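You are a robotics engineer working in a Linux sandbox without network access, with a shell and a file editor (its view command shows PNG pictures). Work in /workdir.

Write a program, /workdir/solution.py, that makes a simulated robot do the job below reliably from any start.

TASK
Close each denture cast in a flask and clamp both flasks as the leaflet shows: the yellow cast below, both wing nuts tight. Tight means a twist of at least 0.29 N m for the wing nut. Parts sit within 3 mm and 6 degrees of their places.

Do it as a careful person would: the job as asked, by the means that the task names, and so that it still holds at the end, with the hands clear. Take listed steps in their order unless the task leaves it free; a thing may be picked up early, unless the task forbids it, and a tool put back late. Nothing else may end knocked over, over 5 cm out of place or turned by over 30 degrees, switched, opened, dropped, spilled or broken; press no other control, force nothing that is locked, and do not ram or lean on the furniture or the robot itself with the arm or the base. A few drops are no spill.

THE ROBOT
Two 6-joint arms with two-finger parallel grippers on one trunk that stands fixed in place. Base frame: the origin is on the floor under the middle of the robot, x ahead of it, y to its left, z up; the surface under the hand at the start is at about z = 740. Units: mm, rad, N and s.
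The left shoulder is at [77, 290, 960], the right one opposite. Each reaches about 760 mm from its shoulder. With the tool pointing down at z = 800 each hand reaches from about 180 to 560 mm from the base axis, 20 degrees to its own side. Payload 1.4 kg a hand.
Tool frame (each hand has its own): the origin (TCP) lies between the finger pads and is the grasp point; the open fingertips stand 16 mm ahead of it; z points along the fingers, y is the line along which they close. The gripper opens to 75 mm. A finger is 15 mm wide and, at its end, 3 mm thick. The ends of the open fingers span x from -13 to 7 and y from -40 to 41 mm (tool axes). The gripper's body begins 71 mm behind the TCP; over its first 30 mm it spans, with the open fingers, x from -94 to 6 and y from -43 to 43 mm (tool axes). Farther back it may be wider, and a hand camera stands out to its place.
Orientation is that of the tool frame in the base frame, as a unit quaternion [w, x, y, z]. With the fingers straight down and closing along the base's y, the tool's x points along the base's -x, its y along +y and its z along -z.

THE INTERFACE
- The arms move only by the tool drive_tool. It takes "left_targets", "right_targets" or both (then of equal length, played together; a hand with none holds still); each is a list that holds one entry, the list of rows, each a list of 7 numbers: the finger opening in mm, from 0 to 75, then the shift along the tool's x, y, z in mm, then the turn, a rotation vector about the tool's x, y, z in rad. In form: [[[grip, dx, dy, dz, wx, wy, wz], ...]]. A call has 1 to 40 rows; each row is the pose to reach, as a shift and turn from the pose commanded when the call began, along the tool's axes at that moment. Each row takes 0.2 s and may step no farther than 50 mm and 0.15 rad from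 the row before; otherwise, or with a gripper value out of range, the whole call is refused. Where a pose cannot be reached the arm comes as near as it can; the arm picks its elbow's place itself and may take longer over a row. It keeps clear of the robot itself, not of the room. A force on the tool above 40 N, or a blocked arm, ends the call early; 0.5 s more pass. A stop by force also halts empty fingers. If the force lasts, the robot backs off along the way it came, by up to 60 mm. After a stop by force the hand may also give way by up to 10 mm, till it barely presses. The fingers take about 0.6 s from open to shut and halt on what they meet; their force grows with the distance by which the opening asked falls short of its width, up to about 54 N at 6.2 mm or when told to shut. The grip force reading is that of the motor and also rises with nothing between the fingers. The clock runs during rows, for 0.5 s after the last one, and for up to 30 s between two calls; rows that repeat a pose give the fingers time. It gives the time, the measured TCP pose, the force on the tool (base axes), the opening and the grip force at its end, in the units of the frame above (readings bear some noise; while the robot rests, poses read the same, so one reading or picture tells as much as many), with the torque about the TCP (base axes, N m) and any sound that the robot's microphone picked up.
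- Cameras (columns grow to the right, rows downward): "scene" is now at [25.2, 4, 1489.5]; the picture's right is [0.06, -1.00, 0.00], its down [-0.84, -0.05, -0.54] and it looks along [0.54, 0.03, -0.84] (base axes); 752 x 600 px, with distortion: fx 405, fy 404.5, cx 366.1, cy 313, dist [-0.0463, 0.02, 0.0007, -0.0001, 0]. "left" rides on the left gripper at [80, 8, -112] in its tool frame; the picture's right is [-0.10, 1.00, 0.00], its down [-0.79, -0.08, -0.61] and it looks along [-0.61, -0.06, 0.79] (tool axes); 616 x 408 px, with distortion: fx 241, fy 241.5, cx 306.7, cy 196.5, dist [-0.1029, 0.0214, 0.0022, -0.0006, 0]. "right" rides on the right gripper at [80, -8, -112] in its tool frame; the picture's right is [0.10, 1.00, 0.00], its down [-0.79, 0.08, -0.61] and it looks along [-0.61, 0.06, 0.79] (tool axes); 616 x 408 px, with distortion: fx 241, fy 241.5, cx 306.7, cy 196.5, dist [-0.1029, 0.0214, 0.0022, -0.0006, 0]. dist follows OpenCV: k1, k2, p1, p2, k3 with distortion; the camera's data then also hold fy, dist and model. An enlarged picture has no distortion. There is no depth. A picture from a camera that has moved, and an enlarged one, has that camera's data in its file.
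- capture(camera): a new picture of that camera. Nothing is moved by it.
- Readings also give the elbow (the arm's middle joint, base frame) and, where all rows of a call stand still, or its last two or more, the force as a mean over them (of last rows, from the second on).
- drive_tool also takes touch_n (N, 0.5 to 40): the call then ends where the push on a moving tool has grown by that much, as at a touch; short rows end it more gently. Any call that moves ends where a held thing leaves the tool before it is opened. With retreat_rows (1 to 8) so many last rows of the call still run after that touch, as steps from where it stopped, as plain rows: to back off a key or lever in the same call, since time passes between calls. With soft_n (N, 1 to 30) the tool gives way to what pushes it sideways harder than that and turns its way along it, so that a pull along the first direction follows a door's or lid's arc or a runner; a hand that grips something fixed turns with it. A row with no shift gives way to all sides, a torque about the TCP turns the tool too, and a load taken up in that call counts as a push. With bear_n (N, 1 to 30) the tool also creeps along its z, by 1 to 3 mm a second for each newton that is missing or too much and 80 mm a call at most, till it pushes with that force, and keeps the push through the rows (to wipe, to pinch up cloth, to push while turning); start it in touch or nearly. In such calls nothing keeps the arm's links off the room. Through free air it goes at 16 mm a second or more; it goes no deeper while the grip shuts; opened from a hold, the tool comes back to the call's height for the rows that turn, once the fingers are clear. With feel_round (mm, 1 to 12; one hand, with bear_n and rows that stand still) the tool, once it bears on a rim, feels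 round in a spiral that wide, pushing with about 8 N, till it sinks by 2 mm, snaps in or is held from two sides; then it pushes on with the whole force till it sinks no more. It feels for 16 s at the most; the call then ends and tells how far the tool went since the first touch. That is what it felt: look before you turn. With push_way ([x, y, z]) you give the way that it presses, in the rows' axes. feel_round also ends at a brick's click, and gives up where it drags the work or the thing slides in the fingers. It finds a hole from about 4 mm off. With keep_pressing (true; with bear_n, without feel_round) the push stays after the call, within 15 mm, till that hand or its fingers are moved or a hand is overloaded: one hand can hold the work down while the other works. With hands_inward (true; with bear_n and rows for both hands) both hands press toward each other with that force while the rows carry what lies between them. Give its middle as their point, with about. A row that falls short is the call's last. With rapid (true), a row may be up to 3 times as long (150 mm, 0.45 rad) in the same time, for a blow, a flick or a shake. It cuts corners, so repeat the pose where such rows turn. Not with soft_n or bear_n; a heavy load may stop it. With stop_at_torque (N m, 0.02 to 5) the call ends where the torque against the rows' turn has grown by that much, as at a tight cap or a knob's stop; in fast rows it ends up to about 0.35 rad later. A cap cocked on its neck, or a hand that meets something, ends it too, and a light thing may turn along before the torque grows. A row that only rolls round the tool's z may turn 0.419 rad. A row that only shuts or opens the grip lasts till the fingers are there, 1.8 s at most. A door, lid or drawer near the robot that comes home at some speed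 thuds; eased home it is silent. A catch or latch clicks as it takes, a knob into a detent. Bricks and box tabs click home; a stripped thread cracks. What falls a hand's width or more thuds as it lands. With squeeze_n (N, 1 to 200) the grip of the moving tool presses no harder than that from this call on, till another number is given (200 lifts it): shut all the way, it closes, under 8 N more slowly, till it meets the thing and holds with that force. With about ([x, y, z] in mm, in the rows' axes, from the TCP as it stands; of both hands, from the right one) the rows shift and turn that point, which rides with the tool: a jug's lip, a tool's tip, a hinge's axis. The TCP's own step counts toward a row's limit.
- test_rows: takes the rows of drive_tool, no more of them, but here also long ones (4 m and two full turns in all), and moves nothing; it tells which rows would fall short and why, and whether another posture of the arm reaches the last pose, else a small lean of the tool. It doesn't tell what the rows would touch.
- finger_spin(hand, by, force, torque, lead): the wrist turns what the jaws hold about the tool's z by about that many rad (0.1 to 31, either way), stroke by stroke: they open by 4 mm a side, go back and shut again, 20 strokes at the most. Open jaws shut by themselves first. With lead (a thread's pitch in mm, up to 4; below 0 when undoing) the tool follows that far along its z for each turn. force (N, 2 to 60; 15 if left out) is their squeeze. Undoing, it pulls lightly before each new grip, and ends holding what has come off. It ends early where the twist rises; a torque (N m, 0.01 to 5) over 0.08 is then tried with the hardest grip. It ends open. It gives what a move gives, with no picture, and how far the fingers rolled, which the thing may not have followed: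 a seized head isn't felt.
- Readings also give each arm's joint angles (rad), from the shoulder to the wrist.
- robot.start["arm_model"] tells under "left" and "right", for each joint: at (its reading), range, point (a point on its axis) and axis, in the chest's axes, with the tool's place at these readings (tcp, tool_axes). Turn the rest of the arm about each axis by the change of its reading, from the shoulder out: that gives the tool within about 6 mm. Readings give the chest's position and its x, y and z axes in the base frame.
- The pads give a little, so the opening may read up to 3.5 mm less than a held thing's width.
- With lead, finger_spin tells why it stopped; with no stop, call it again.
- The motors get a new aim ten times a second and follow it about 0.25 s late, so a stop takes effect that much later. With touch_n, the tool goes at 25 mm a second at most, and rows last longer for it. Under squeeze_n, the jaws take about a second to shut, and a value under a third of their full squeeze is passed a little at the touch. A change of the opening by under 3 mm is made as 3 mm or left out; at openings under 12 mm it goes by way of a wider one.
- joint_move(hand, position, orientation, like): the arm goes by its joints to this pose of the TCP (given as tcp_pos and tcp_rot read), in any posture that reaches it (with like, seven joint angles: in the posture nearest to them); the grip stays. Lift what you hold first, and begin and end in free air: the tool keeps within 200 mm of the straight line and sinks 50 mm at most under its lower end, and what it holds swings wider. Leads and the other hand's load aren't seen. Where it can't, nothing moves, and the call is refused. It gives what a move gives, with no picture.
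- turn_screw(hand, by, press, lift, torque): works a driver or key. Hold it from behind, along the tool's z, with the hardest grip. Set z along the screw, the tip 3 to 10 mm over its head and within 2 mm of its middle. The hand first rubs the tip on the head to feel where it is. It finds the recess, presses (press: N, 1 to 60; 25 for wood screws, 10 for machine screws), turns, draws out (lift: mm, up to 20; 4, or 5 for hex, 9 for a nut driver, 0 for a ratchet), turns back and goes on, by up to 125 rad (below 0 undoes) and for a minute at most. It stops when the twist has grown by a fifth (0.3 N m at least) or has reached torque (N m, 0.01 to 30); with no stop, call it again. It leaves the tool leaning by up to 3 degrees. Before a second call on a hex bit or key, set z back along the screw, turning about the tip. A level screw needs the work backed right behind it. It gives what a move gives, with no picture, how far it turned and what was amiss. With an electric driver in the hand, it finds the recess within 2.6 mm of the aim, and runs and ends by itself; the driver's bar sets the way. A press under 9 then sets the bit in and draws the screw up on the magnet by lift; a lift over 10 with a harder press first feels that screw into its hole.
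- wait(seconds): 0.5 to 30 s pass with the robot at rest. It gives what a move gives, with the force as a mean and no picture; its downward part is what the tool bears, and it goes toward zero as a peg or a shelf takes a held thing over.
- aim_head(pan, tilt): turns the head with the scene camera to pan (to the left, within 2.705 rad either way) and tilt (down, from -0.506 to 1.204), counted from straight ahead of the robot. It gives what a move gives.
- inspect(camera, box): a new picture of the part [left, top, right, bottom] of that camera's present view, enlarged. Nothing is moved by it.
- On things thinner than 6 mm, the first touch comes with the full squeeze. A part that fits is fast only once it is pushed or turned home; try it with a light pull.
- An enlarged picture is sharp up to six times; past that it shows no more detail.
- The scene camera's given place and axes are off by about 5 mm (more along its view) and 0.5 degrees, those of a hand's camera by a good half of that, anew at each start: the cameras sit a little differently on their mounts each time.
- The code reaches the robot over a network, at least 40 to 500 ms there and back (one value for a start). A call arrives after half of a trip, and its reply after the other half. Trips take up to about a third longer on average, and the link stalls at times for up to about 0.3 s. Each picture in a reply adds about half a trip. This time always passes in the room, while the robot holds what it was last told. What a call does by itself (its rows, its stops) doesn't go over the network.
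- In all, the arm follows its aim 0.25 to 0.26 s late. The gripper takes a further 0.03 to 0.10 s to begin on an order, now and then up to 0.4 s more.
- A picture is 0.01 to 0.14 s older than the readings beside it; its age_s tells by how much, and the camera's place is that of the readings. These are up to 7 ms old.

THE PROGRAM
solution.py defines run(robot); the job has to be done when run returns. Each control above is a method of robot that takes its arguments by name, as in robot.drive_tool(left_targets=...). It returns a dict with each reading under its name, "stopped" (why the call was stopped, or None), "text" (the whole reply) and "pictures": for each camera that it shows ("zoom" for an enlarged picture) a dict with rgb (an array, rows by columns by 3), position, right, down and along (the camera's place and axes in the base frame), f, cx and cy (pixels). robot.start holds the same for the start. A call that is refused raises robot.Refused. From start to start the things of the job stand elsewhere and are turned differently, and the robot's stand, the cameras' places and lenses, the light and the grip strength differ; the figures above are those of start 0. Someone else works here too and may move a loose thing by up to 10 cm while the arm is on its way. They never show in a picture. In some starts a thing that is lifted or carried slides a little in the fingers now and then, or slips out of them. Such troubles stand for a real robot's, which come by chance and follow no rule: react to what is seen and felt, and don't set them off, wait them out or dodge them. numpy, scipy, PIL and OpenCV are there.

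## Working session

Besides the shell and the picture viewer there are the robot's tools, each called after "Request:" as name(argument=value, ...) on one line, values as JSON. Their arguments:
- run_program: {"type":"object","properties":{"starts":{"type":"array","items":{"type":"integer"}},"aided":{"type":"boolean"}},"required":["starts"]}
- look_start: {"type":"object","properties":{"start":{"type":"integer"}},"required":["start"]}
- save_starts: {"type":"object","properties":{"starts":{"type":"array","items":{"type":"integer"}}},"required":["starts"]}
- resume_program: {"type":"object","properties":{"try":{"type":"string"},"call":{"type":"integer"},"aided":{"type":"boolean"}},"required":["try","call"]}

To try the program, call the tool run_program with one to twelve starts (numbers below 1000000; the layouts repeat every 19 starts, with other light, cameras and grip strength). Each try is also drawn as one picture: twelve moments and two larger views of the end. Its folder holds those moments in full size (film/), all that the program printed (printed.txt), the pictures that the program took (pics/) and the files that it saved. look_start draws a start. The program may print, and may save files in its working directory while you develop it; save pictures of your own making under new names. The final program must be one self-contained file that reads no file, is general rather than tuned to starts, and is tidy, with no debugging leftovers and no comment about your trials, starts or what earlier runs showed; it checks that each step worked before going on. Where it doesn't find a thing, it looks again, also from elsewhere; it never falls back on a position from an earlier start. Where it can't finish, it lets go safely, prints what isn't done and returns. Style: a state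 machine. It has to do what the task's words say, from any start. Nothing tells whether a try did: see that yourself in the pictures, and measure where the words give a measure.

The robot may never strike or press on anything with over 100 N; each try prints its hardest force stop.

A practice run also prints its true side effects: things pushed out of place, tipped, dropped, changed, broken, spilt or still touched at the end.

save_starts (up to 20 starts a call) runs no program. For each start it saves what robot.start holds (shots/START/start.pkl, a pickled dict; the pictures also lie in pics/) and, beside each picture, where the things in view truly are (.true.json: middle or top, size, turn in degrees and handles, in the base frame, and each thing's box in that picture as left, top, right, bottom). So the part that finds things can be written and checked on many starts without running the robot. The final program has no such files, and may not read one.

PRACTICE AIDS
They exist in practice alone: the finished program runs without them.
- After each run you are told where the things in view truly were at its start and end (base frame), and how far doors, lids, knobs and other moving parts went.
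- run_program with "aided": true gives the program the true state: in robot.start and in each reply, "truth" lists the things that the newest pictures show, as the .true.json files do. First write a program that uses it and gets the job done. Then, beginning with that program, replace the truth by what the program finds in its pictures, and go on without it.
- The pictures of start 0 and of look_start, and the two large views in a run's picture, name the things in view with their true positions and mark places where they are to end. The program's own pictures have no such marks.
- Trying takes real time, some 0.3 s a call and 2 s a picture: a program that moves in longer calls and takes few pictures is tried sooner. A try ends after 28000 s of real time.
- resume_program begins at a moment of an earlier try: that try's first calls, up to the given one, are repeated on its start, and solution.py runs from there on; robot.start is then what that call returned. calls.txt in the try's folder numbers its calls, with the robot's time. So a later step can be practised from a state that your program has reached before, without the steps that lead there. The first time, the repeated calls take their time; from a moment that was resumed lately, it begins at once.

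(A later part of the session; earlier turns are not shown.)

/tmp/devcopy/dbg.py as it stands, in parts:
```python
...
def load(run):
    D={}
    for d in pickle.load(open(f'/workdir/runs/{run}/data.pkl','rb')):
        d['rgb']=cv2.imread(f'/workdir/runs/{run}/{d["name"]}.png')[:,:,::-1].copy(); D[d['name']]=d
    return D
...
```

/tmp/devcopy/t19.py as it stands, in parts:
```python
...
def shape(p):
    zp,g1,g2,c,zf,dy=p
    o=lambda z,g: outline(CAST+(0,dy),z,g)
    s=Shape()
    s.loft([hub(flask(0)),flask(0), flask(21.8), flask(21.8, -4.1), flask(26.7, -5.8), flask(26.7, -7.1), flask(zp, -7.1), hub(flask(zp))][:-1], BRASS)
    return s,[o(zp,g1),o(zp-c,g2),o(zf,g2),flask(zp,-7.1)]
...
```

Request:
run_program(starts=[108,109,110,111,112,113,114,115,116,117,118,119])

```text
start 108: the program ran to its end; ended at 1932 s after 919 calls; force stops 0; side effects: none; picture: runs/047_start108/film.png
truly, at the start (base frame, mm): flask clamp middle [553.0, -92.0, 838.0], turned -10.0 degrees; flask bottom middle [393.0, 138.0, 753.0], turned -73.0 degrees; yellow denture cast middle [444.0, -307.0, 753.0], turned 62.0 degrees; flask ring middle [387.0, 264.0, 756.0], turned -87.0 degrees; flask lid middle [387.0, -191.0, 745.0], turned -82.0 degrees; flask bottom middle [635.0, 315.0, 753.0], turned -88.0 degrees; blue denture cast middle [500.0, -441.0, 753.0], turned -15.0 degrees; flask ring middle [515.0, 405.0, 756.0], turned 95.0 degrees; flask lid middle [622.0, -429.0, 745.0], turned 28.0 degrees; pressure plate middle [378.0, -35.0, 745.0], turned -102.0 degrees; red yoke middle [682.0, -330.0, 746.0], turned -176.0 degrees; green spring middle [426.0, 398.0, 755.0], turned 30.0 degrees; green spring middle [502.0, 239.0, 755.0],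 turned 133.0 degrees; wing nut middle [756.0, 293.0, 751.0], turned 5.0 degrees; wing nut middle [501.0, 34.0, 751.0], turned 4.0 degrees
truly, at the end (base frame, mm): flask clamp middle [357.0, -6.0, 838.0], turned -90.0 degrees; flask bottom middle [355.0, -5.0, 767.0], turned -90.0 degrees; flask ring middle [356.0, -7.0, 851.0], turned -90.0 degrees; flask lid middle [355.0, -5.0, 807.0], turned -90.0 degrees; flask bottom middle [356.0, -7.0, 826.0], turned -90.0 degrees; flask ring middle [355.0, -5.0, 792.0], turned -90.0 degrees; flask lid middle [356.0, -7.0, 866.0], turned -90.0 degrees; pressure plate middle [357.0, -6.0, 877.0], turned -91.0 degrees; red yoke middle [357.0, -6.0, 918.0], turned -91.0 degrees; green spring middle [356.0, -74.0, 897.0], turned 84.0 degrees; green spring middle [357.0, 63.0, 897.0], turned 126.0 degrees; wing nut middle [357.0, -74.0, 935.0], turned 45.0 degrees; wing nut middle [357.0, 62.0, 935.0], turned -26.0 degrees
take: the spring is not where it was
Both flasks are clamped and both wing nuts are tight.

start 109: the program ran to its end; ended at 1653 s after 862 calls; force stops 0; side effects: none; picture: runs/047_start109/film.png
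truly, at the start (base frame, mm): flask clamp middle [485.0, -211.0, 838.0], turned -87.0 degrees; flask bottom middle [319.0, 5.0, 753.0], turned -138.0 degrees; yellow denture cast middle [353.0, -507.0, 753.0], turned 43.0 degrees; flask ring middle [317.0, 171.0, 756.0], turned -117.0 degrees; flask lid middle [316.0, -367.0, 745.0], turned 3.0 degrees; flask bottom middle [486.0, 30.0, 753.0], turned 146.0 degrees; blue denture cast middle [490.0, -540.0, 753.0], turned 12.0 degrees; flask ring middle [513.0, 204.0, 756.0], turned 93.0 degrees; flask lid middle [494.0, -387.0, 745.0], turned 162.0 degrees; pressure plate middle [334.0, -194.0, 745.0], turned -126.0 degrees; red yoke middle [617.0, -531.0, 746.0], turned -136.0 degrees; green spring middle [550.0, -65.0, 755.0], turned -88.0 degrees; green spring middle [626.0, -78.0, 755.0], turned -94.0 degrees; wing nut middle [630.0, -125.0, 751.0], turned -20.0 degrees; wing nut middle [723.0, 183.0, 751.0], turned 87.0 degrees
truly, at the end (base frame, mm): flask clamp middle [334.0, -23.0, 838.0], turned -89.0 degrees; flask bottom middle [331.0, -23.0, 767.0], turned -89.0 degrees; flask ring middle [331.0, -23.0, 792.0], turned -89.0 degrees; flask lid middle [331.0, -23.0, 866.0], turned -89.0 degrees; flask bottom middle [332.0, -23.0, 826.0], turned -89.0 degrees; flask ring middle [332.0, -23.0, 851.0], turned -89.0 degrees; flask lid middle [330.0, -23.0, 807.0], turned -89.0 degrees; pressure plate middle [334.0, -23.0, 877.0], turned -89.0 degrees; red yoke middle [334.0, -23.0, 918.0], turned -89.0 degrees; green spring middle [335.0, -91.0, 897.0], turned -83.0 degrees; green spring middle [333.0, 45.0, 897.0], turned -141.0 degrees; wing nut middle [335.0, -91.0, 935.0], turned 43.0 degrees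; wing nut middle [332.0, 45.0, 935.0], turned 148.0 degrees
take: the bottom is not where it was
Both flasks are clamped and both wing nuts are tight.

start 110: the program ran to its end; ended at 1998 s after 908 calls; force stops 0; side effects: none; picture: runs/047_start110/film.png
truly, at the start (base frame, mm): flask clamp middle [476.0, -216.0, 838.0], turned -93.0 degrees; flask bottom middle [442.0, 190.0, 753.0], turned -5.0 degrees; yellow denture cast middle [313.0, -544.0, 753.0], turned 175.0 degrees; flask ring middle [302.0, 116.0, 756.0], turned -118.0 degrees; flask lid middle [335.0, -357.0, 745.0], turned -113.0 degrees; flask bottom middle [483.0, 24.0, 753.0], turned 21.0 degrees; blue denture cast middle [588.0, -445.0, 753.0], turned 13.0 degrees; flask ring middle [608.0, -9.0, 756.0], turned -99.0 degrees; flask lid middle [468.0, -376.0, 745.0], turned -97.0 degrees; pressure plate middle [353.0, -161.0, 745.0], turned 78.0 degrees; red yoke middle [607.0, -584.0, 746.0], turned -104.0 degrees; green spring middle [558.0, 190.0, 755.0], turned -116.0 degrees; green spring middle [643.0, -243.0, 755.0], turned -49.0 degrees; wing nut middle [667.0, 94.0, 751.0], turned -103.0 degrees; wing nut middle [548.0, 260.0, 751.0], turned 37.0 degrees
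truly, at the end (base frame, mm): flask clamp middle [338.0, -20.0, 838.0], turned -90.0 degrees; flask bottom middle [336.0, -19.0, 767.0], turned -90.0 degrees; flask ring middle [335.0, -19.0, 792.0], turned -90.0 degrees; flask lid middle [336.0, -21.0, 866.0], turned -90.0 degrees; flask bottom middle [336.0, -20.0, 826.0], turned -89.0 degrees; flask ring middle [337.0, -20.0, 851.0], turned -90.0 degrees; flask lid middle [335.0, -19.0, 807.0], turned -90.0 degrees; pressure plate middle [337.0, -20.0, 877.0], turned 90.0 degrees; red yoke middle [338.0, -20.0, 918.0], turned 91.0 degrees; green spring middle [337.0, 47.0, 897.0], turned -118.0 degrees; green spring middle [339.0, -89.0, 897.0], turned 8.0 degrees; wing nut middle [338.0, -88.0, 935.0], turned -111.0 degrees; wing nut middle [338.0, 48.0, 935.0], turned -66.0 degrees
take: the plate is not where it was
put_on: stopped in row 5 (right hand): the held thing left the tool; the commanded pose is now the measured one
the lid has slipped out of the hand
put_on: stopped in row 5 (right hand): the held thing left the tool; the commanded pose is now the measured one
the lid has slipped out of the hand
take: the nut is not where it was
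Both flasks are clamped and both wing nuts are tight.

start 111: the program ran to its end; ended at 1648 s after 823 calls; force stops 0; side effects: none; picture: runs/047_start111/film.png
truly, at the start (base frame, mm): flask clamp middle [520.0, -179.0, 838.0], turned 3.0 degrees; flask bottom middle [290.0, 50.0, 753.0], turned 11.0 degrees; yellow denture cast middle [428.0, -553.0, 753.0], turned -137.0 degrees; flask ring middle [282.0, 194.0, 756.0], turned -145.0 degrees; flask lid middle [302.0, -357.0, 745.0], turned 176.0 degrees; flask bottom middle [433.0, 110.0, 753.0], turned 132.0 degrees; blue denture cast middle [321.0, -466.0, 753.0], turned 91.0 degrees; flask ring middle [632.0, 271.0, 756.0], turned -108.0 degrees; flask lid middle [460.0, -401.0, 745.0], turned -10.0 degrees; pressure plate middle [286.0, -196.0, 745.0], turned -67.0 degrees; red yoke middle [569.0, -377.0, 746.0], turned -83.0 degrees; green spring middle [373.0, -182.0, 755.0], turned 107.0 degrees; green spring middle [534.0, 231.0, 755.0], turned 72.0 degrees; wing nut middle [467.0, -47.0, 751.0], turned 21.0 degrees; wing nut middle [541.0, 146.0, 751.0], turned 72.0 degrees
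truly, at the end (base frame, mm): flask clamp middle [344.0, -6.0, 838.0], turned 89.0 degrees; flask bottom middle [345.0, -6.0, 767.0], turned 89.0 degrees; flask ring middle [344.0, -6.0, 792.0], turned 89.0 degrees; flask lid middle [347.0, -7.0, 866.0], turned 88.0 degrees; flask bottom middle [347.0, -7.0, 826.0], turned 89.0 degrees; flask ring middle [347.0, -7.0, 851.0], turned 88.0 degrees; flask lid middle [344.0, -6.0, 807.0], turned 89.0 degrees; pressure plate middle [344.0, -7.0, 877.0], turned -91.0 degrees; red yoke middle [344.0, -6.0, 918.0], turned 89.0 degrees; green spring middle [342.0, -75.0, 897.0], turned 62.0 degrees; green spring middle [345.0, 61.0, 897.0], turned 28.0 degrees; wing nut middle [346.0, 62.0, 935.0], turned 142.0 degrees; wing nut middle [343.0, -74.0, 935.0], turned 50.0 degrees
Both flasks are clamped and both wing nuts are tight.

start 112: the program ran to its end; ended at 1778 s after 953 calls; force stops 0; side effects: none; picture: runs/047_start112/film.png
truly, at the start (base frame, mm): flask clamp middle [481.0, -113.0, 838.0], turned 88.0 degrees; flask bottom middle [291.0, 54.0, 753.0], turned -165.0 degrees; yellow denture cast middle [309.0, -520.0, 753.0], turned -18.0 degrees; flask ring middle [317.0, 359.0, 756.0], turned -86.0 degrees; flask lid middle [293.0, -365.0, 745.0], turned -148.0 degrees; flask bottom middle [470.0, 181.0, 753.0], turned -14.0 degrees; blue denture cast middle [448.0, -431.0, 753.0], turned -142.0 degrees; flask ring middle [680.0, 213.0, 756.0], turned -99.0 degrees; flask lid middle [341.0, -185.0, 745.0], turned -62.0 degrees; pressure plate middle [289.0, -61.0, 745.0], turned 179.0 degrees; red yoke middle [640.0, -415.0, 746.0], turned -134.0 degrees; green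 spring middle [382.0, 151.0, 755.0], turned -127.0 degrees; green spring middle [602.0, -69.0, 755.0], turned 62.0 degrees; wing nut middle [572.0, 32.0, 751.0], turned -99.0 degrees; wing nut middle [466.0, 34.0, 751.0], turned -93.0 degrees; leaflet middle [732.0, -84.0, 873.0], turned -90.0 degrees
truly, at the end (base frame, mm): flask clamp middle [340.0, -24.0, 838.0], turned 93.0 degrees; flask bottom middle [341.0, -24.0, 826.0], turned 93.0 degrees; flask ring middle [340.0, -23.0, 792.0], turned 93.0 degrees; flask lid middle [340.0, -24.0, 807.0], turned 94.0 degrees; flask bottom middle [341.0, -23.0, 767.0], turned 93.0 degrees; flask ring middle [341.0, -24.0, 851.0], turned 93.0 degrees; flask lid middle [340.0, -24.0, 866.0], turned 93.0 degrees; pressure plate middle [340.0, -25.0, 877.0], turned -87.0 degrees; red yoke middle [339.0, -24.0, 918.0], turned -87.0 degrees; green spring middle [336.0, 44.0, 897.0], turned -38.0 degrees; green spring middle [343.0, -92.0, 897.0], turned 160.0 degrees; wing nut middle [343.0, -92.0, 935.0], turned -171.0 degrees; wing nut middle [336.0, 44.0, 935.0], turned 175.0 degrees
set_down: stopped in row 8 (left hand): the held thing left the tool; the commanded pose is now the measured one
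the bottom has slipped out of the hand
Both flasks are clamped and both wing nuts are tight.

start 113: the program ran to its end; ended at 1869 s after 809 calls; force stops 0; side effects: none; picture: runs/047_start113/film.png
truly, at the start (base frame, mm): flask clamp middle [486.0, -213.0, 838.0], turned 6.0 degrees; flask bottom middle [280.0, -4.0, 753.0], turned -90.0 degrees; yellow denture cast middle [283.0, -646.0, 753.0], turned 76.0 degrees; flask ring middle [278.0, 147.0, 756.0], turned -130.0 degrees; flask lid middle [263.0, -488.0, 745.0], turned -70.0 degrees; flask bottom middle [461.0, -20.0, 753.0], turned -56.0 degrees; blue denture cast middle [278.0, -355.0, 753.0], turned 5.0 degrees; flask ring middle [430.0, 156.0, 756.0], turned -88.0 degrees; flask lid middle [444.0, -442.0, 745.0], turned 115.0 degrees; pressure plate middle [327.0, -205.0, 745.0], turned -90.0 degrees; red yoke middle [568.0, -431.0, 746.0], turned 76.0 degrees; green spring middle [479.0, -315.0, 755.0], turned 0.0 degrees; green spring middle [435.0, -351.0, 755.0], turned 80.0 degrees; wing nut middle [561.0, 214.0, 751.0], turned 61.0 degrees; wing nut middle [580.0, 83.0, 751.0], turned -118.0 degrees
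truly, at the end (base frame, mm): flask clamp middle [343.0, -26.0, 838.0], turned 86.0 degrees; flask bottom middle [345.0, -26.0, 826.0], turned 86.0 degrees; flask ring middle [345.0, -26.0, 851.0], turned 86.0 degrees; flask lid middle [344.0, -27.0, 866.0], turned 86.0 degrees; flask bottom middle [345.0, -26.0, 767.0], turned 86.0 degrees; flask ring middle [344.0, -26.0, 792.0], turned 86.0 degrees; flask lid middle [344.0, -26.0, 807.0], turned 86.0 degrees; pressure plate middle [343.0, -26.0, 877.0], turned -95.0 degrees; red yoke middle [343.0, -26.0, 918.0], turned 85.0 degrees; green spring middle [338.0, -94.0, 897.0], turned 78.0 degrees; green spring middle [349.0, 42.0, 897.0], turned 28.0 degrees; wing nut middle [348.0, 42.0, 935.0], turned 139.0 degrees; wing nut middle [338.0, -94.0, 935.0], turned -147.0 degrees
survey: the arm fell short
take: the yellow cast is not where it was
Both flasks are clamped and both wing nuts are tight.

start 114: the program ran to its end; ended at 1658 s after 835 calls; force stops 0; side effects: none; picture: runs/047_start114/film.png
truly, at the start (base frame, mm): flask clamp middle [520.0, -22.0, 838.0], turned -52.0 degrees; flask bottom middle [315.0, 179.0, 753.0], turned -91.0 degrees; yellow denture cast middle [320.0, -368.0, 753.0], turned 177.0 degrees; flask ring middle [391.0, 390.0, 756.0], turned -94.0 degrees; flask lid middle [381.0, -210.0, 745.0], turned -53.0 degrees; flask bottom middle [520.0, 171.0, 753.0], turned 175.0 degrees; blue denture cast middle [420.0, -334.0, 753.0], turned 154.0 degrees; flask ring middle [553.0, 322.0, 756.0], turned 8.0 degrees; flask lid middle [578.0, -246.0, 745.0], turned 116.0 degrees; pressure plate middle [319.0, -7.0, 745.0], turned -76.0 degrees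; red yoke middle [589.0, -383.0, 746.0], turned -33.0 degrees; green spring middle [653.0, 78.0, 755.0], turned -118.0 degrees; green spring middle [652.0, 147.0, 755.0], turned 158.0 degrees; wing nut middle [537.0, 428.0, 751.0], turned 130.0 degrees; wing nut middle [748.0, 287.0, 751.0], turned 156.0 degrees
truly, at the end (base frame, mm): flask clamp middle [345.0, -15.0, 838.0], turned -88.0 degrees; flask bottom middle [343.0, -16.0, 767.0], turned -88.0 degrees; flask ring middle [343.0, -15.0, 851.0], turned -88.0 degrees; flask lid middle [342.0, -16.0, 807.0], turned -88.0 degrees; flask bottom middle [344.0, -15.0, 826.0], turned -88.0 degrees; flask ring middle [342.0, -16.0, 792.0], turned -88.0 degrees; flask lid middle [343.0, -16.0, 866.0], turned -88.0 degrees; pressure plate middle [344.0, -16.0, 877.0], turned -88.0 degrees; red yoke middle [344.0, -15.0, 918.0], turned 92.0 degrees; green spring middle [347.0, -83.0, 897.0], turned -19.0 degrees; green spring middle [342.0, 53.0, 897.0], turned 25.0 degrees; wing nut middle [342.0, 53.0, 935.0], turned 139.0 degrees; wing nut middle [347.0, -83.0, 935.0], turned 57.0 degrees; green cast middle [339.0, -850.0, 753.0], turned -84.0 degrees
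take: the nut is not where it was
wind: the nut does not show on its post
wind: the nut does not show on its post
wind: the nut does not show on its post
wind: the nut does not show on its post
wind: the nut does not show on its post
Both flasks are clamped and both wing nuts are tight.

start 115: the program ran to its end; ended at 1634 s after 836 calls; force stops 0; side effects: none; picture: runs/047_start115/film.png
truly, at the start (base frame, mm): flask clamp middle [468.0, 32.0, 838.0], turned -97.0 degrees; flask bottom middle [387.0, 243.0, 753.0], turned 5.0 degrees; yellow denture cast middle [320.0, -373.0, 753.0], turned 60.0 degrees; flask ring middle [348.0, 399.0, 756.0], turned 8.0 degrees; flask lid middle [295.0, -189.0, 745.0], turned -33.0 degrees; flask bottom middle [627.0, 468.0, 753.0], turned 67.0 degrees; blue denture cast middle [477.0, -353.0, 753.0], turned 115.0 degrees; flask ring middle [513.0, 285.0, 756.0], turned 12.0 degrees; flask lid middle [479.0, -137.0, 745.0], turned 79.0 degrees; pressure plate middle [310.0, 9.0, 745.0], turned -90.0 degrees; red yoke middle [598.0, -134.0, 746.0], turned -82.0 degrees; green spring middle [578.0, 165.0, 755.0], turned 145.0 degrees; green spring middle [599.0, 106.0, 755.0], turned -172.0 degrees; wing nut middle [498.0, 181.0, 751.0], turned -112.0 degrees; wing nut middle [468.0, 414.0, 751.0], turned 41.0 degrees
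truly, at the end (base frame, mm): flask clamp middle [343.0, 4.0, 838.0], turned -92.0 degrees; flask bottom middle [340.0, 4.0, 767.0], turned -92.0 degrees; flask ring middle [342.0, 3.0, 851.0], turned -91.0 degrees; flask lid middle [340.0, 4.0, 807.0], turned -91.0 degrees; flask bottom middle [341.0, 3.0, 826.0], turned -92.0 degrees; flask ring middle [341.0, 4.0, 792.0], turned -92.0 degrees; flask lid middle [341.0, 3.0, 866.0], turned -91.0 degrees; pressure plate middle [343.0, 4.0, 877.0], turned -92.0 degrees; red yoke middle [343.0, 3.0, 918.0], turned -92.0 degrees; green spring middle [340.0, -64.0, 897.0], turned 96.0 degrees; green spring middle [345.0, 72.0, 897.0], turned -79.0 degrees; wing nut middle [341.0, -64.0, 935.0], turned -153.0 degrees; wing nut middle [345.0, 72.0, 935.0], turned -13.0 degrees; green cast middle [338.0, -850.0, 753.0], turned -84.0 degrees
Both flasks are clamped and both wing nuts are tight.

start 116: the program ran to its end; ended at 1585 s after 834 calls; force stops 0; side effects: none; picture: runs/047_start116/film.png
truly, at the start (base frame, mm): flask clamp middle [453.0, -104.0, 838.0], turned -90.0 degrees; flask bottom middle [351.0, 64.0, 753.0], turned 15.0 degrees; yellow denture cast middle [406.0, -556.0, 753.0], turned -51.0 degrees; flask ring middle [349.0, 222.0, 756.0], turned 69.0 degrees; flask lid middle [361.0, -277.0, 745.0], turned 130.0 degrees; flask bottom middle [498.0, 63.0, 753.0], turned 86.0 degrees; blue denture cast middle [430.0, -421.0, 753.0], turned 63.0 degrees; flask ring middle [597.0, 195.0, 756.0], turned -93.0 degrees; flask lid middle [505.0, -311.0, 745.0], turned -10.0 degrees; pressure plate middle [334.0, -102.0, 745.0], turned -80.0 degrees; red yoke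 middle [609.0, -101.0, 746.0], turned 82.0 degrees; green spring middle [545.0, -160.0, 755.0], turned 73.0 degrees; green spring middle [431.0, 332.0, 755.0], turned -42.0 degrees; wing nut middle [519.0, 327.0, 751.0], turned 55.0 degrees; wing nut middle [594.0, 59.0, 751.0], turned -152.0 degrees
truly, at the end (base frame, mm): flask clamp middle [350.0, -14.0, 838.0], turned -88.0 degrees; flask bottom middle [349.0, -14.0, 826.0], turned -87.0 degrees; flask ring middle [348.0, -13.0, 792.0], turned -88.0 degrees; flask lid middle [349.0, -14.0, 866.0], turned -87.0 degrees; flask bottom middle [348.0, -13.0, 767.0], turned -88.0 degrees; flask ring middle [349.0, -14.0, 851.0], turned -87.0 degrees; flask lid middle [347.0, -13.0, 807.0], turned -88.0 degrees; pressure plate middle [350.0, -14.0, 877.0], turned -88.0 degrees; red yoke middle [350.0, -14.0, 918.0], turned 92.0 degrees; green spring middle [353.0, -82.0, 897.0], turned -107.0 degrees; green spring middle [348.0, 54.0, 897.0], turned 52.0 degrees; wing nut middle [348.0, 54.0, 935.0], turned -48.0 degrees; wing nut middle [353.0, -82.0, 935.0], turned -107.0 degrees
Both flasks are clamped and both wing nuts are tight.

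start 117: the program ran to its end; ended at 1571 s after 820 calls; force stops 0; side effects: none; picture: runs/047_start117/film.png
truly, at the start (base frame, mm): flask clamp middle [481.0, -113.0, 838.0], turned -72.0 degrees; flask bottom middle [281.0, 140.0, 753.0], turned 59.0 degrees; yellow denture cast middle [343.0, -356.0, 753.0], turned 83.0 degrees; flask ring middle [540.0, 414.0, 756.0], turned 155.0 degrees; flask lid middle [308.0, -225.0, 745.0], turned -138.0 degrees; flask bottom middle [408.0, 78.0, 753.0], turned -95.0 degrees; blue denture cast middle [433.0, -455.0, 753.0], turned -65.0 degrees; flask ring middle [577.0, 240.0, 756.0], turned -98.0 degrees; flask lid middle [526.0, -289.0, 745.0], turned -84.0 degrees; pressure plate middle [301.0, -36.0, 745.0], turned -82.0 degrees; red yoke middle [575.0, -443.0, 746.0], turned -170.0 degrees; green spring middle [388.0, 224.0, 755.0], turned 17.0 degrees; green spring middle [346.0, 248.0, 755.0], turned 6.0 degrees; wing nut middle [545.0, 65.0, 751.0], turned 18.0 degrees; wing nut middle [341.0, 348.0, 751.0], turned -93.0 degrees; leaflet middle [696.0, -134.0, 873.0], turned -93.0 degrees
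truly, at the end (base frame, mm): flask clamp middle [339.0, -32.0, 838.0], turned -88.0 degrees; flask bottom middle [337.0, -32.0, 826.0], turned -88.0 degrees; flask ring middle [336.0, -31.0, 792.0], turned -88.0 degrees; flask lid middle [336.0, -31.0, 807.0], turned -88.0 degrees; flask bottom middle [336.0, -31.0, 767.0], turned -88.0 degrees; flask ring middle [337.0, -32.0, 851.0], turned -88.0 degrees; flask lid middle [337.0, -32.0, 866.0], turned -88.0 degrees; pressure plate middle [338.0, -31.0, 877.0], turned -88.0 degrees; red yoke middle [339.0, -32.0, 918.0], turned -89.0 degrees; green spring middle [336.0, 36.0, 897.0], turned 68.0 degrees; green spring middle [340.0, -100.0, 897.0], turned 53.0 degrees; wing nut middle [341.0, -100.0, 935.0], turned 64.0 degrees; wing nut middle [337.0, 36.0, 935.0], turned 135.0 degrees
take: the ring is not where it was
Both flasks are clamped and both wing nuts are tight.

start 118: the program ran to its end; ended at 1600 s after 805 calls; force stops 0; side effects: none; picture: runs/047_start118/film.png
truly, at the start (base frame, mm): flask clamp middle [481.0, -187.0, 838.0], turned 15.0 degrees; flask bottom middle [351.0, 30.0, 753.0], turned -91.0 degrees; yellow denture cast middle [321.0, -510.0, 753.0], turned 10.0 degrees; flask ring middle [323.0, 194.0, 756.0], turned -15.0 degrees; flask lid middle [352.0, -397.0, 745.0], turned -104.0 degrees; flask bottom middle [519.0, 31.0, 753.0], turned -157.0 degrees; blue denture cast middle [506.0, -517.0, 753.0], turned 105.0 degrees; flask ring middle [466.0, 181.0, 756.0], turned -15.0 degrees; flask lid middle [493.0, -363.0, 745.0], turned 173.0 degrees; pressure plate middle [323.0, -199.0, 745.0], turned -76.0 degrees; red yoke middle [611.0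, -382.0, 746.0], turned -69.0 degrees; green spring middle [561.0, 217.0, 755.0], turned -80.0 degrees; green spring middle [442.0, -54.0, 755.0], turned -176.0 degrees; wing nut middle [624.0, -35.0, 751.0], turned -118.0 degrees; wing nut middle [618.0, 230.0, 751.0], turned -40.0 degrees
truly, at the end (base frame, mm): flask clamp middle [353.0, -30.0, 838.0], turned 87.0 degrees; flask bottom middle [356.0, -30.0, 826.0], turned 88.0 degrees; flask ring middle [354.0, -30.0, 792.0], turned 87.0 degrees; flask lid middle [356.0, -31.0, 866.0], turned 88.0 degrees; flask bottom middle [354.0, -30.0, 767.0], turned 87.0 degrees; flask ring middle [356.0, -30.0, 851.0], turned 88.0 degrees; flask lid middle [354.0, -30.0, 807.0], turned 87.0 degrees; pressure plate middle [353.0, -30.0, 877.0], turned -92.0 degrees; red yoke middle [353.0, -30.0, 918.0], turned 87.0 degrees; green spring middle [356.0, 38.0, 897.0], turned -123.0 degrees; green spring middle [350.0, -98.0, 897.0], turned 141.0 degrees; wing nut middle [350.0, -98.0, 935.0], turned -110.0 degrees; wing nut middle [357.0, 38.0, 935.0], turned -47.0 degrees
Both flasks are clamped and both wing nuts are tight.

start 119: the program ran to its end; ended at 1560 s after 841 calls; force stops 0; side effects: none; picture: runs/047_start119/film.png
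truly, at the start (base frame, mm): flask clamp middle [536.0, -149.0, 838.0], turned 3.0 degrees; flask bottom middle [455.0, 353.0, 753.0], turned -87.0 degrees; yellow denture cast middle [353.0, -383.0, 753.0], turned -9.0 degrees; flask ring middle [380.0, 186.0, 756.0], turned 72.0 degrees; flask lid middle [333.0, -255.0, 745.0], turned -115.0 degrees; flask bottom middle [541.0, 108.0, 753.0], turned -65.0 degrees; blue denture cast middle [478.0, -451.0, 753.0], turned -159.0 degrees; flask ring middle [673.0, 288.0, 756.0], turned -13.0 degrees; flask lid middle [489.0, -290.0, 745.0], turned 13.0 degrees; pressure plate middle [324.0, -57.0, 745.0], turned 102.0 degrees; red yoke middle [616.0, -483.0, 746.0], turned -126.0 degrees; green spring middle [721.0, 108.0, 755.0], turned 60.0 degrees; green spring middle [462.0, 1.0, 755.0], turned 11.0 degrees; wing nut middle [488.0, 207.0, 751.0], turned -164.0 degrees; wing nut middle [541.0, -43.0, 751.0], turned 60.0 degrees
truly, at the end (base frame, mm): flask clamp middle [346.0, -3.0, 838.0], turned 88.0 degrees; flask bottom middle [348.0, -3.0, 826.0], turned 89.0 degrees; flask ring middle [346.0, -3.0, 792.0], turned 88.0 degrees; flask lid middle [347.0, -3.0, 866.0], turned 89.0 degrees; flask bottom middle [346.0, -3.0, 767.0], turned 88.0 degrees; flask ring middle [348.0, -3.0, 851.0], turned 89.0 degrees; flask lid middle [346.0, -3.0, 807.0], turned 88.0 degrees; pressure plate middle [346.0, -3.0, 877.0], turned 88.0 degrees; red yoke middle [346.0, -2.0, 918.0], turned -92.0 degrees; green spring middle [344.0, -71.0, 897.0], turned 98.0 degrees; green spring middle [347.0, 65.0, 897.0], turned 126.0 degrees; wing nut middle [348.0, 65.0, 935.0], turned 149.0 degrees; wing nut middle [344.0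, -71.0, 935.0], turned 31.0 degrees
Both flasks are clamped and both wing nuts are tight.
```

```bash
cd /workdir; md5sum solution.py dev/bak8/final_a.txt; ls runs/047_start114; ls runs/047_start114/pics | wc -l; ls runs/047_start114/film; tail -5 runs/047_start114/calls.txt | cut -c1-300; cat runs/047_start114/printed.txt
```

```text
547a540a046a741045ff229f4763a0c9  solution.py
547a540a046a741045ff229f4763a0c9  dev/bak8/final_a.txt
calls.txt
film
film.png
pics
printed.txt
solution.py
476
00_0s.png
01_59s.png
02_107s.png
03_169s.png
04_271s.png
05_394s.png
06_557s.png
07_767s.png
08_1059s.png
09_1242s.png
10_1454s.png
11_1658s.png
831 1648.7 s drive_tool
832 1649.9 s drive_tool
833 1652.2 s drive_tool
834 1657.0 s drive_tool
835 1658.2 s drive_tool
take: the nut is not where it was
wind: the nut does not show on its post
wind: the nut does not show on its post
wind: the nut does not show on its post
wind: the nut does not show on its post
wind: the nut does not show on its post
Both flasks are clamped and both wing nuts are tight.
```

View /workdir/runs/047_start114/film.png

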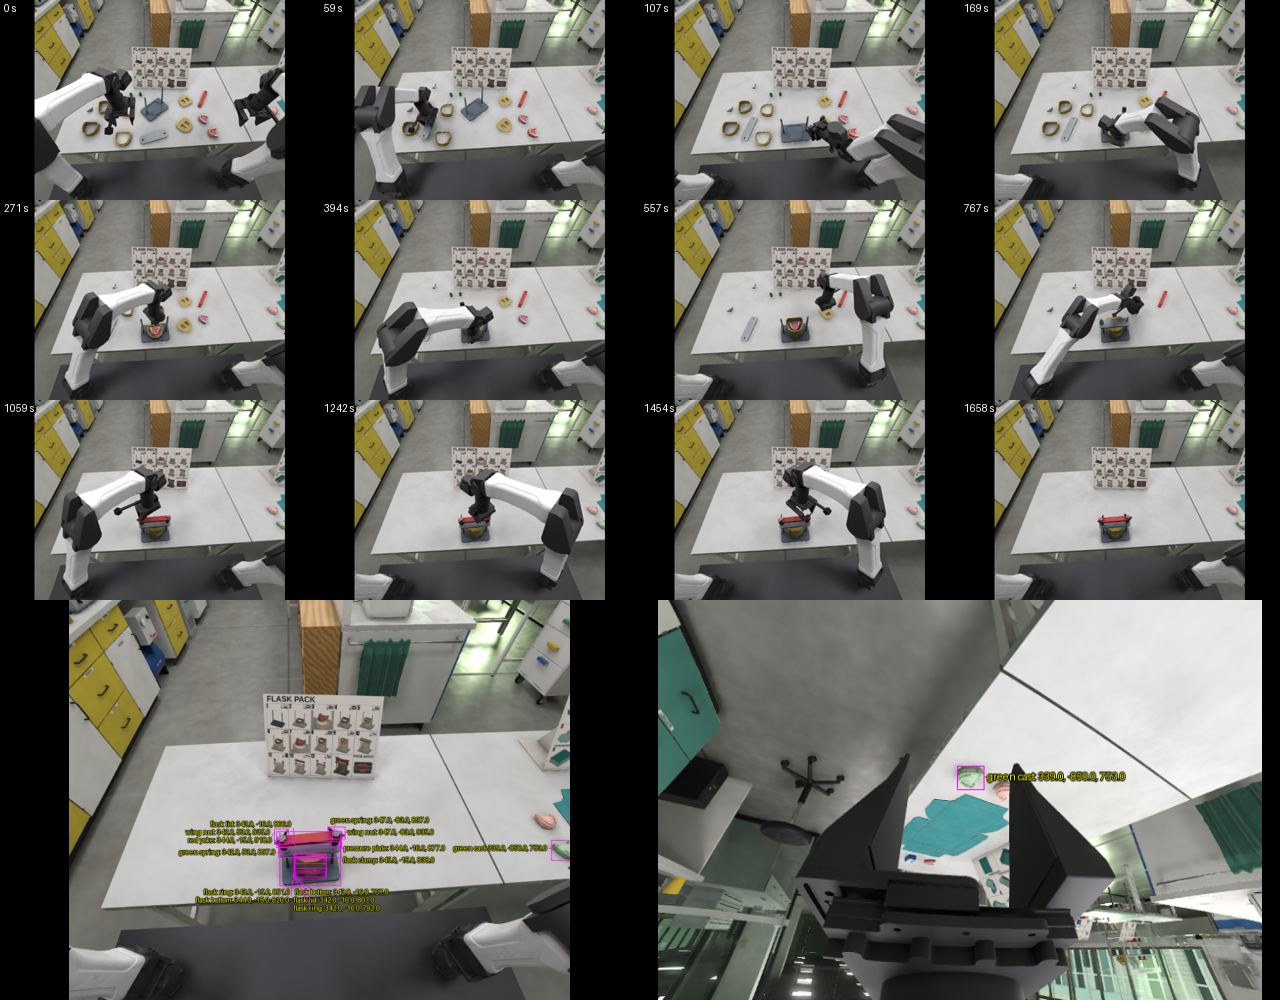

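```bash
cd /workdir; ls runs/047_start114/pics | head -20; f=$(ls runs/047_start114/pics/*.json | sed -n 20p); echo $f; cat $f; echo; sed -n 1,30p runs/047_start114/calls.txt
```

```text
000_left.json
000_left.png
000_right.json
000_right.png
000_scene.json
000_scene.png
003_zoom.json
003_zoom.png
004_zoom.json
004_zoom.png
007_zoom.json
007_zoom.png
008_zoom.json
008_zoom.png
009_zoom.json
009_zoom.png
013_left.json
013_left.png
016_zoom.json
016_zoom.png
runs/047_start114/pics/068_zoom.json
{"position": [364.6, 120.3, 915.1], "right": [-0.3051, -0.9521, 0.0201], "down": [-0.8194, 0.2732, 0.5039], "along": [-0.4853, 0.1373, -0.8635], "f": 598.1, "cx": 422.8, "cy": 345.4, "age_s": 0.112}
1 0.8 s joint_move
2 1.7 s joint_move
3 1.8 s inspect
4 2.2 s inspect
5 7.2 s drive_tool
6 7.3 s inspect
7 7.5 s inspect
8 7.8 s inspect
9 30.8 s drive_tool
10 34.6 s drive_tool
11 34.7 s capture
12 37.9 s drive_tool
13 38.0 s inspect
14 39.4 s drive_tool
15 41.7 s drive_tool
16 42.9 s drive_tool
17 44.2 s drive_tool
18 45.4 s drive_tool
19 47.0 s drive_tool
20 49.2 s drive_tool
21 49.3 s inspect
22 58.7 s drive_tool
23 58.8 s capture
24 60.3 s drive_tool
25 63.0 s drive_tool
26 63.8 s drive_tool
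27 64.8 s drive_tool
28 67.3 s drive_tool
29 67.4 s capture
30 74.6 s drive_tool
```

```bash
cd /workdir; cat > casts.py <<'P'
import sys, glob, json, os, numpy as np, cv2
run=sys.argv[1]
tiles=[]
for d in sorted(glob.glob(f'runs/{run}_start*')):
    seq=[]
    for j in sorted(glob.glob(d+'/pics/*_zoom.json'), key=lambda p:int(os.path.basename(p).split('_')[0])):
        c=json.load(open(j)); p=np.array(c['position'])
        if p[2]>1200: continue
        a=np.array(c['along'])
        if a[2]>-0.3: continue
        hit=p+a*(790-p[2])/a[2]
        if np.hypot(hit[0]-345,hit[1]+15)>75: continue
        im=cv2.imread(j[:-4]+'png'); hsv=cv2.cvtColor(im,cv2.COLOR_BGR2HSV)
        gum=((hsv[...,0]>165)|(hsv[...,0]<3))&(hsv[...,1]>70)&(hsv[...,1]<175)&(hsv[...,2]>90)
        seq.append((int(os.path.basename(j).split('_')[0]),gum.sum()/c['f']**2,j,gum))
    # episodes with gum in sight, split by pictures without
    eps=[[]]
    gap=0
    for s in seq:
        if s[1]>0.008: eps[-1].append(s); gap=0
        else:
            gap+=1
            if gap==3 and eps[-1]: eps.append([])
    eps=[e for e in eps if len(e)>=4]
    print(d,[(e[0][0],e[-1][0],len(e)) for e in eps])
    for k,e in enumerate(eps[:2]):
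        s=max(e[len(e)//3:],key=lambda s:s[1])
        im=cv2.imread(s[2][:-4]+'png'); ys,xs=np.nonzero(s[3]); cx,cy=int(np.median(xs)),int(np.median(ys))
        r=int(1.35*np.sqrt(len(xs)))+10
        im=cv2.copyMakeBorder(im,r,r,r,r,cv2.BORDER_CONSTANT)[cy:cy+2*r,cx:cx+2*r]
        im=cv2.resize(im,(230,230),interpolation=cv2.INTER_AREA)
        cv2.putText(im,f'{d[-3:]} {"lower" if k==0 else "upper"} #{s[0]}',(3,14),0,0.5,(0,255,0),1,cv2.LINE_AA)
        tiles.append(im)
while len(tiles)%6: tiles.append(np.zeros((230,230,3),np.uint8))
cv2.imwrite('casts_'+run+'.png',np.vstack([np.hstack(tiles[i:i+6]) for i in range(0,len(tiles),6)]))
P
python3 casts.py 047
```

```text
runs/047_start108 [(217, 257, 10), (811, 934, 12)]
runs/047_start109 [(176, 226, 16), (340, 349, 4)]
runs/047_start110 [(165, 231, 15), (329, 339, 5)]
runs/047_start111 [(190, 242, 9), (317, 365, 12)]
runs/047_start112 [(178, 233, 10), (346, 393, 5)]
runs/047_start113 [(164, 222, 10), (304, 316, 6)]
runs/047_start114 [(112, 149, 9)]
runs/047_start115 [(128, 202, 25)]
runs/047_start116 [(152, 194, 12)]
runs/047_start117 [(146, 220, 11), (295, 868, 28)]
runs/047_start118 [(163, 199, 8)]
runs/047_start119 [(156, 199, 13), (307, 317, 5)]
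```

```bash
cd /workdir; cat > casts.py <<'P'
import sys, glob, json, os, numpy as np, cv2
import solution as S
run='047'
clamp={108:(357,-6,-90),109:(334,-23,-89),110:(338,-20,-90),111:(344,-6,89),112:(340,-24,93),113:(343,-26,86),114:(345,-15,-88),115:(343,4,-92),116:(350,-14,-88),117:(339,-32,-88),118:(353,-30,87),119:(346,-3,88)}
tiles=[]
for st,(x,y,yaw) in clamp.items():
    d=f'runs/{run}_start{st}'
    seq=[]
    for j in sorted(glob.glob(d+'/pics/*_zoom.json'), key=lambda p:int(os.path.basename(p).split('_')[0])):
        c=json.load(open(j)); p=np.array(c['position'])
        if p[2]>1200 or np.hypot(p[0]-x,p[1]-y)>170: continue
        im=cv2.imread(j[:-4]+'png'); hsv=cv2.cvtColor(im,cv2.COLOR_BGR2HSV)
        gum=((hsv[...,0]>165)|(hsv[...,0]<3))&(hsv[...,1]>70)&(hsv[...,1]<175)&(hsv[...,2]>90)
        ys,xs=np.nonzero(gum)
        if len(xs)/c['f']**2<0.006: continue
        ray=np.array(c['along'])+np.array(c['right'])*(np.median(xs)-c['cx'])/c['f']+np.array(c['down'])*(np.median(ys)-c['cy'])/c['f']
        hits=[p+ray*(z-p[2])/ray[2] for z in (778,837)]
        if min(np.hypot(h[0]-x,h[1]-y) for h in hits)>45: continue
        seq.append((int(os.path.basename(j).split('_')[0]),len(xs)/c['f']**2,j,(xs,ys),p[2]))
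    n=np.array([s[0] for s in seq]); cuts=np.flatnonzero(np.diff(n)>55)+1
    eps=[[seq[i] for i in part] for part in np.split(np.arange(len(seq)),cuts)]
    print(st,[(e[0][0],e[-1][0],len(e),int(e[0][4])) for e in eps])
    for k,e in enumerate(eps[:2]):
        s=max(e[-4:],key=lambda s:s[1])
        im=cv2.imread(s[2][:-4]+'png'); xs,ys=s[3]; cx,cy=int(np.median(xs)),int(np.median(ys))
        r=int(1.5*np.sqrt(len(xs)))+10
        im=cv2.copyMakeBorder(im,r,r,r,r,cv2.BORDER_CONSTANT)[cy:cy+2*r,cx:cx+2*r]
        im=cv2.resize(im,(230,230),interpolation=cv2.INTER_AREA)
        cv2.putText(im,f'{st} {"first" if k==0 else "second"} #{s[0]}',(3,14),0,0.5,(0,255,0),1,cv2.LINE_AA)
        tiles.append(im)
while len(tiles)%6: tiles.append(np.zeros((230,230,3),np.uint8))
cv2.imwrite('casts_'+run+'.png',np.vstack([np.hstack(tiles[i:i+6]) for i in range(0,len(tiles),6)]))
P
python3 casts.py
```

```text
108 [(217, 257, 10, 921), (371, 410, 10, 977), (612, 971, 39, 1062)]
109 [(176, 230, 17, 921), (340, 376, 8, 978), (554, 868, 28, 1077)]
110 [(165, 231, 15, 921), (329, 391, 11, 989), (673, 750, 8, 1064)]
111 [(190, 242, 9, 922), (317, 369, 16, 982), (507, 525, 6, 1066)]
112 [(178, 233, 10, 919), (346, 397, 8, 979), (625, 669, 10, 1061), (830, 836, 2, 1081), (999, 999, 1, 1085)]
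113 [(164, 222, 10, 926), (304, 343, 11, 989), (509, 838, 38, 1073)]
114 [(112, 149, 9, 927), (227, 270, 12, 989), (466, 875, 37, 1044)]
115 [(128, 202, 25, 923), (313, 352, 11, 982), (534, 693, 18, 1059), (867, 867, 1, 1088)]
116 [(152, 194, 12, 922), (293, 334, 11, 982), (520, 880, 42, 1067)]
117 [(146, 220, 11, 922), (295, 364, 16, 977), (519, 868, 45, 1047)]
118 [(163, 199, 8, 928), (273, 309, 8, 969), (480, 682, 21, 1060), (787, 850, 6, 1052)]
119 [(156, 199, 13, 926), (307, 366, 13, 982), (559, 783, 25, 1067), (844, 881, 2, 1061)]
```

View /workdir/casts_047.png

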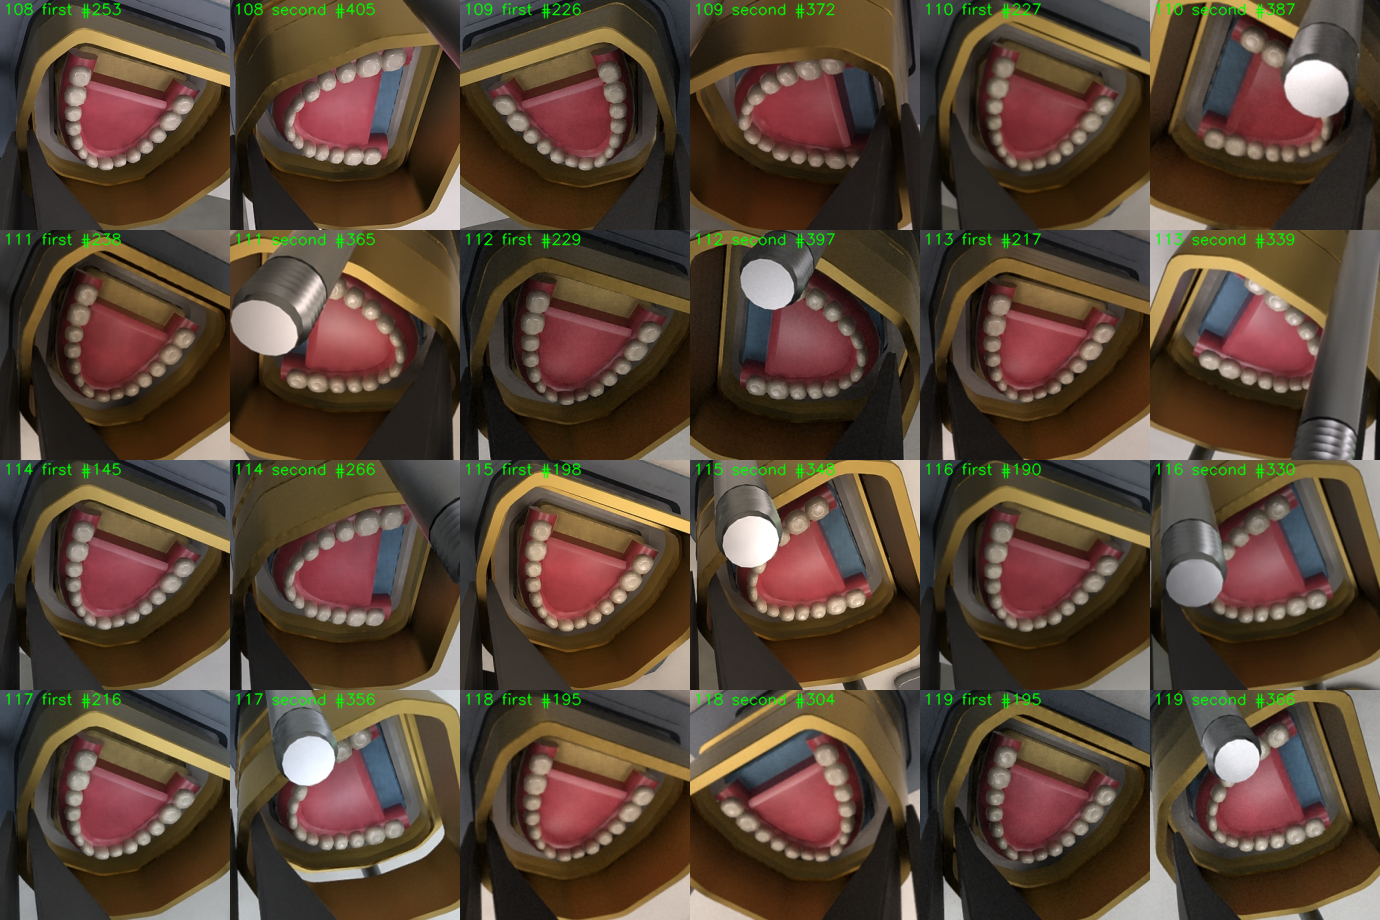

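```bash
cd /workdir; python3 - <<'P'
import json,glob,os,numpy as np
d='runs/047_start114'
calls=[l.split() for l in open(d+'/calls.txt')]
pics={}
for j in glob.glob(d+'/pics/*.json'):
    n=int(os.path.basename(j).split('_')[0]); pics[n]=(os.path.basename(j),json.load(open(j)))
out=[]
for n in sorted(pics):
    if n>560:
        name,c=pics[n]; p=c['position']
        out.append(f"{n}{'H' if p[2]>1200 else name.split('_')[1][0]}({p[0]:.0f},{p[1]:.0f},{p[2]:.0f})")
print(' '.join(out))
P
```

```text
564z(279,7,1058) 573z(279,7,1058) 581z(280,5,1056) 589z(280,6,1055) 597z(280,6,1054) 608z(280,6,1054) 618z(279,6,1054) 626l(601,350,835) 628z(610,350,791) 636z(598,348,789) 638l(459,-23,795) 644l(462,-23,814) 649r(497,-262,936) 651z(499,-262,891) 657z(500,-264,889) 659r(427,-225,1033) 662z(399,-155,1073) 664z(403,-152,1064) 666z(402,-152,1068) 668z(404,-150,1057) 678z(393,-158,1058) 681H(28,-4,1493) 682H(28,-4,1493) 683H(28,-4,1493) 686r(395,-157,1089) 687z(395,-157,1089) 689z(394,-157,1059) 697z(394,-157,1057) 701H(28,-4,1493) 702H(28,-4,1493) 703H(28,-4,1493) 706r(394,-158,1089) 707z(394,-158,1089) 709z(394,-157,1055) 718z(393,-157,1057) 721H(28,-4,1493) 722H(28,-4,1493) 723H(28,-4,1493) 726r(394,-157,1090) 727z(394,-157,1090) 729z(395,-157,1058) 738z(393,-158,1053) 741H(28,-4,1493) 742H(28,-4,1493) 743H(28,-4,1493) 746r(394,-157,1088) 747z(394,-157,1088) 749z(395,-157,1055) 758z(393,-158,1054) 761H(28,-4,1493) 762H(28,-4,1493) 763H(28,-4,1493) 766r(393,-158,1089) 767z(393,-158,1089) 769z(395,-157,1055) 778z(393,-158,1053) 788z(395,-157,1053) 797z(397,-155,1052) 807z(397,-155,1051) 815z(397,-155,1049) 828z(396,-156,1048) 840z(394,-156,1048) 855l(268,80,1084) 856z(268,80,1084) 859z(270,76,1056) 874r(303,-151,1090) 875z(303,-151,1090) 879z(325,-164,1054)
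```

```bash
cd /workdir; python3 - <<'P'
import cv2,numpy as np
d='runs/047_start114/pics/'
T=[]
for n in (678,687,689,697,709,718,729,738,749,758,769,778):
    im=cv2.imread(d+f'{n}_zoom.png'); s=340/max(im.shape[:2]); im=cv2.resize(im,None,fx=s,fy=s,interpolation=cv2.INTER_AREA)
    t=np.zeros((300,340,3),np.uint8); h=min(300,im.shape[0]); t[:h,:im.shape[1]]=im[:h]
    cv2.putText(t,str(n),(3,14),0,0.5,(0,255,0),1,cv2.LINE_AA); T.append(t)
cv2.imwrite('m1.png',np.vstack([np.hstack(T[i:i+4]) for i in range(0,12,4)]))
P
```

```text
(no output)
```

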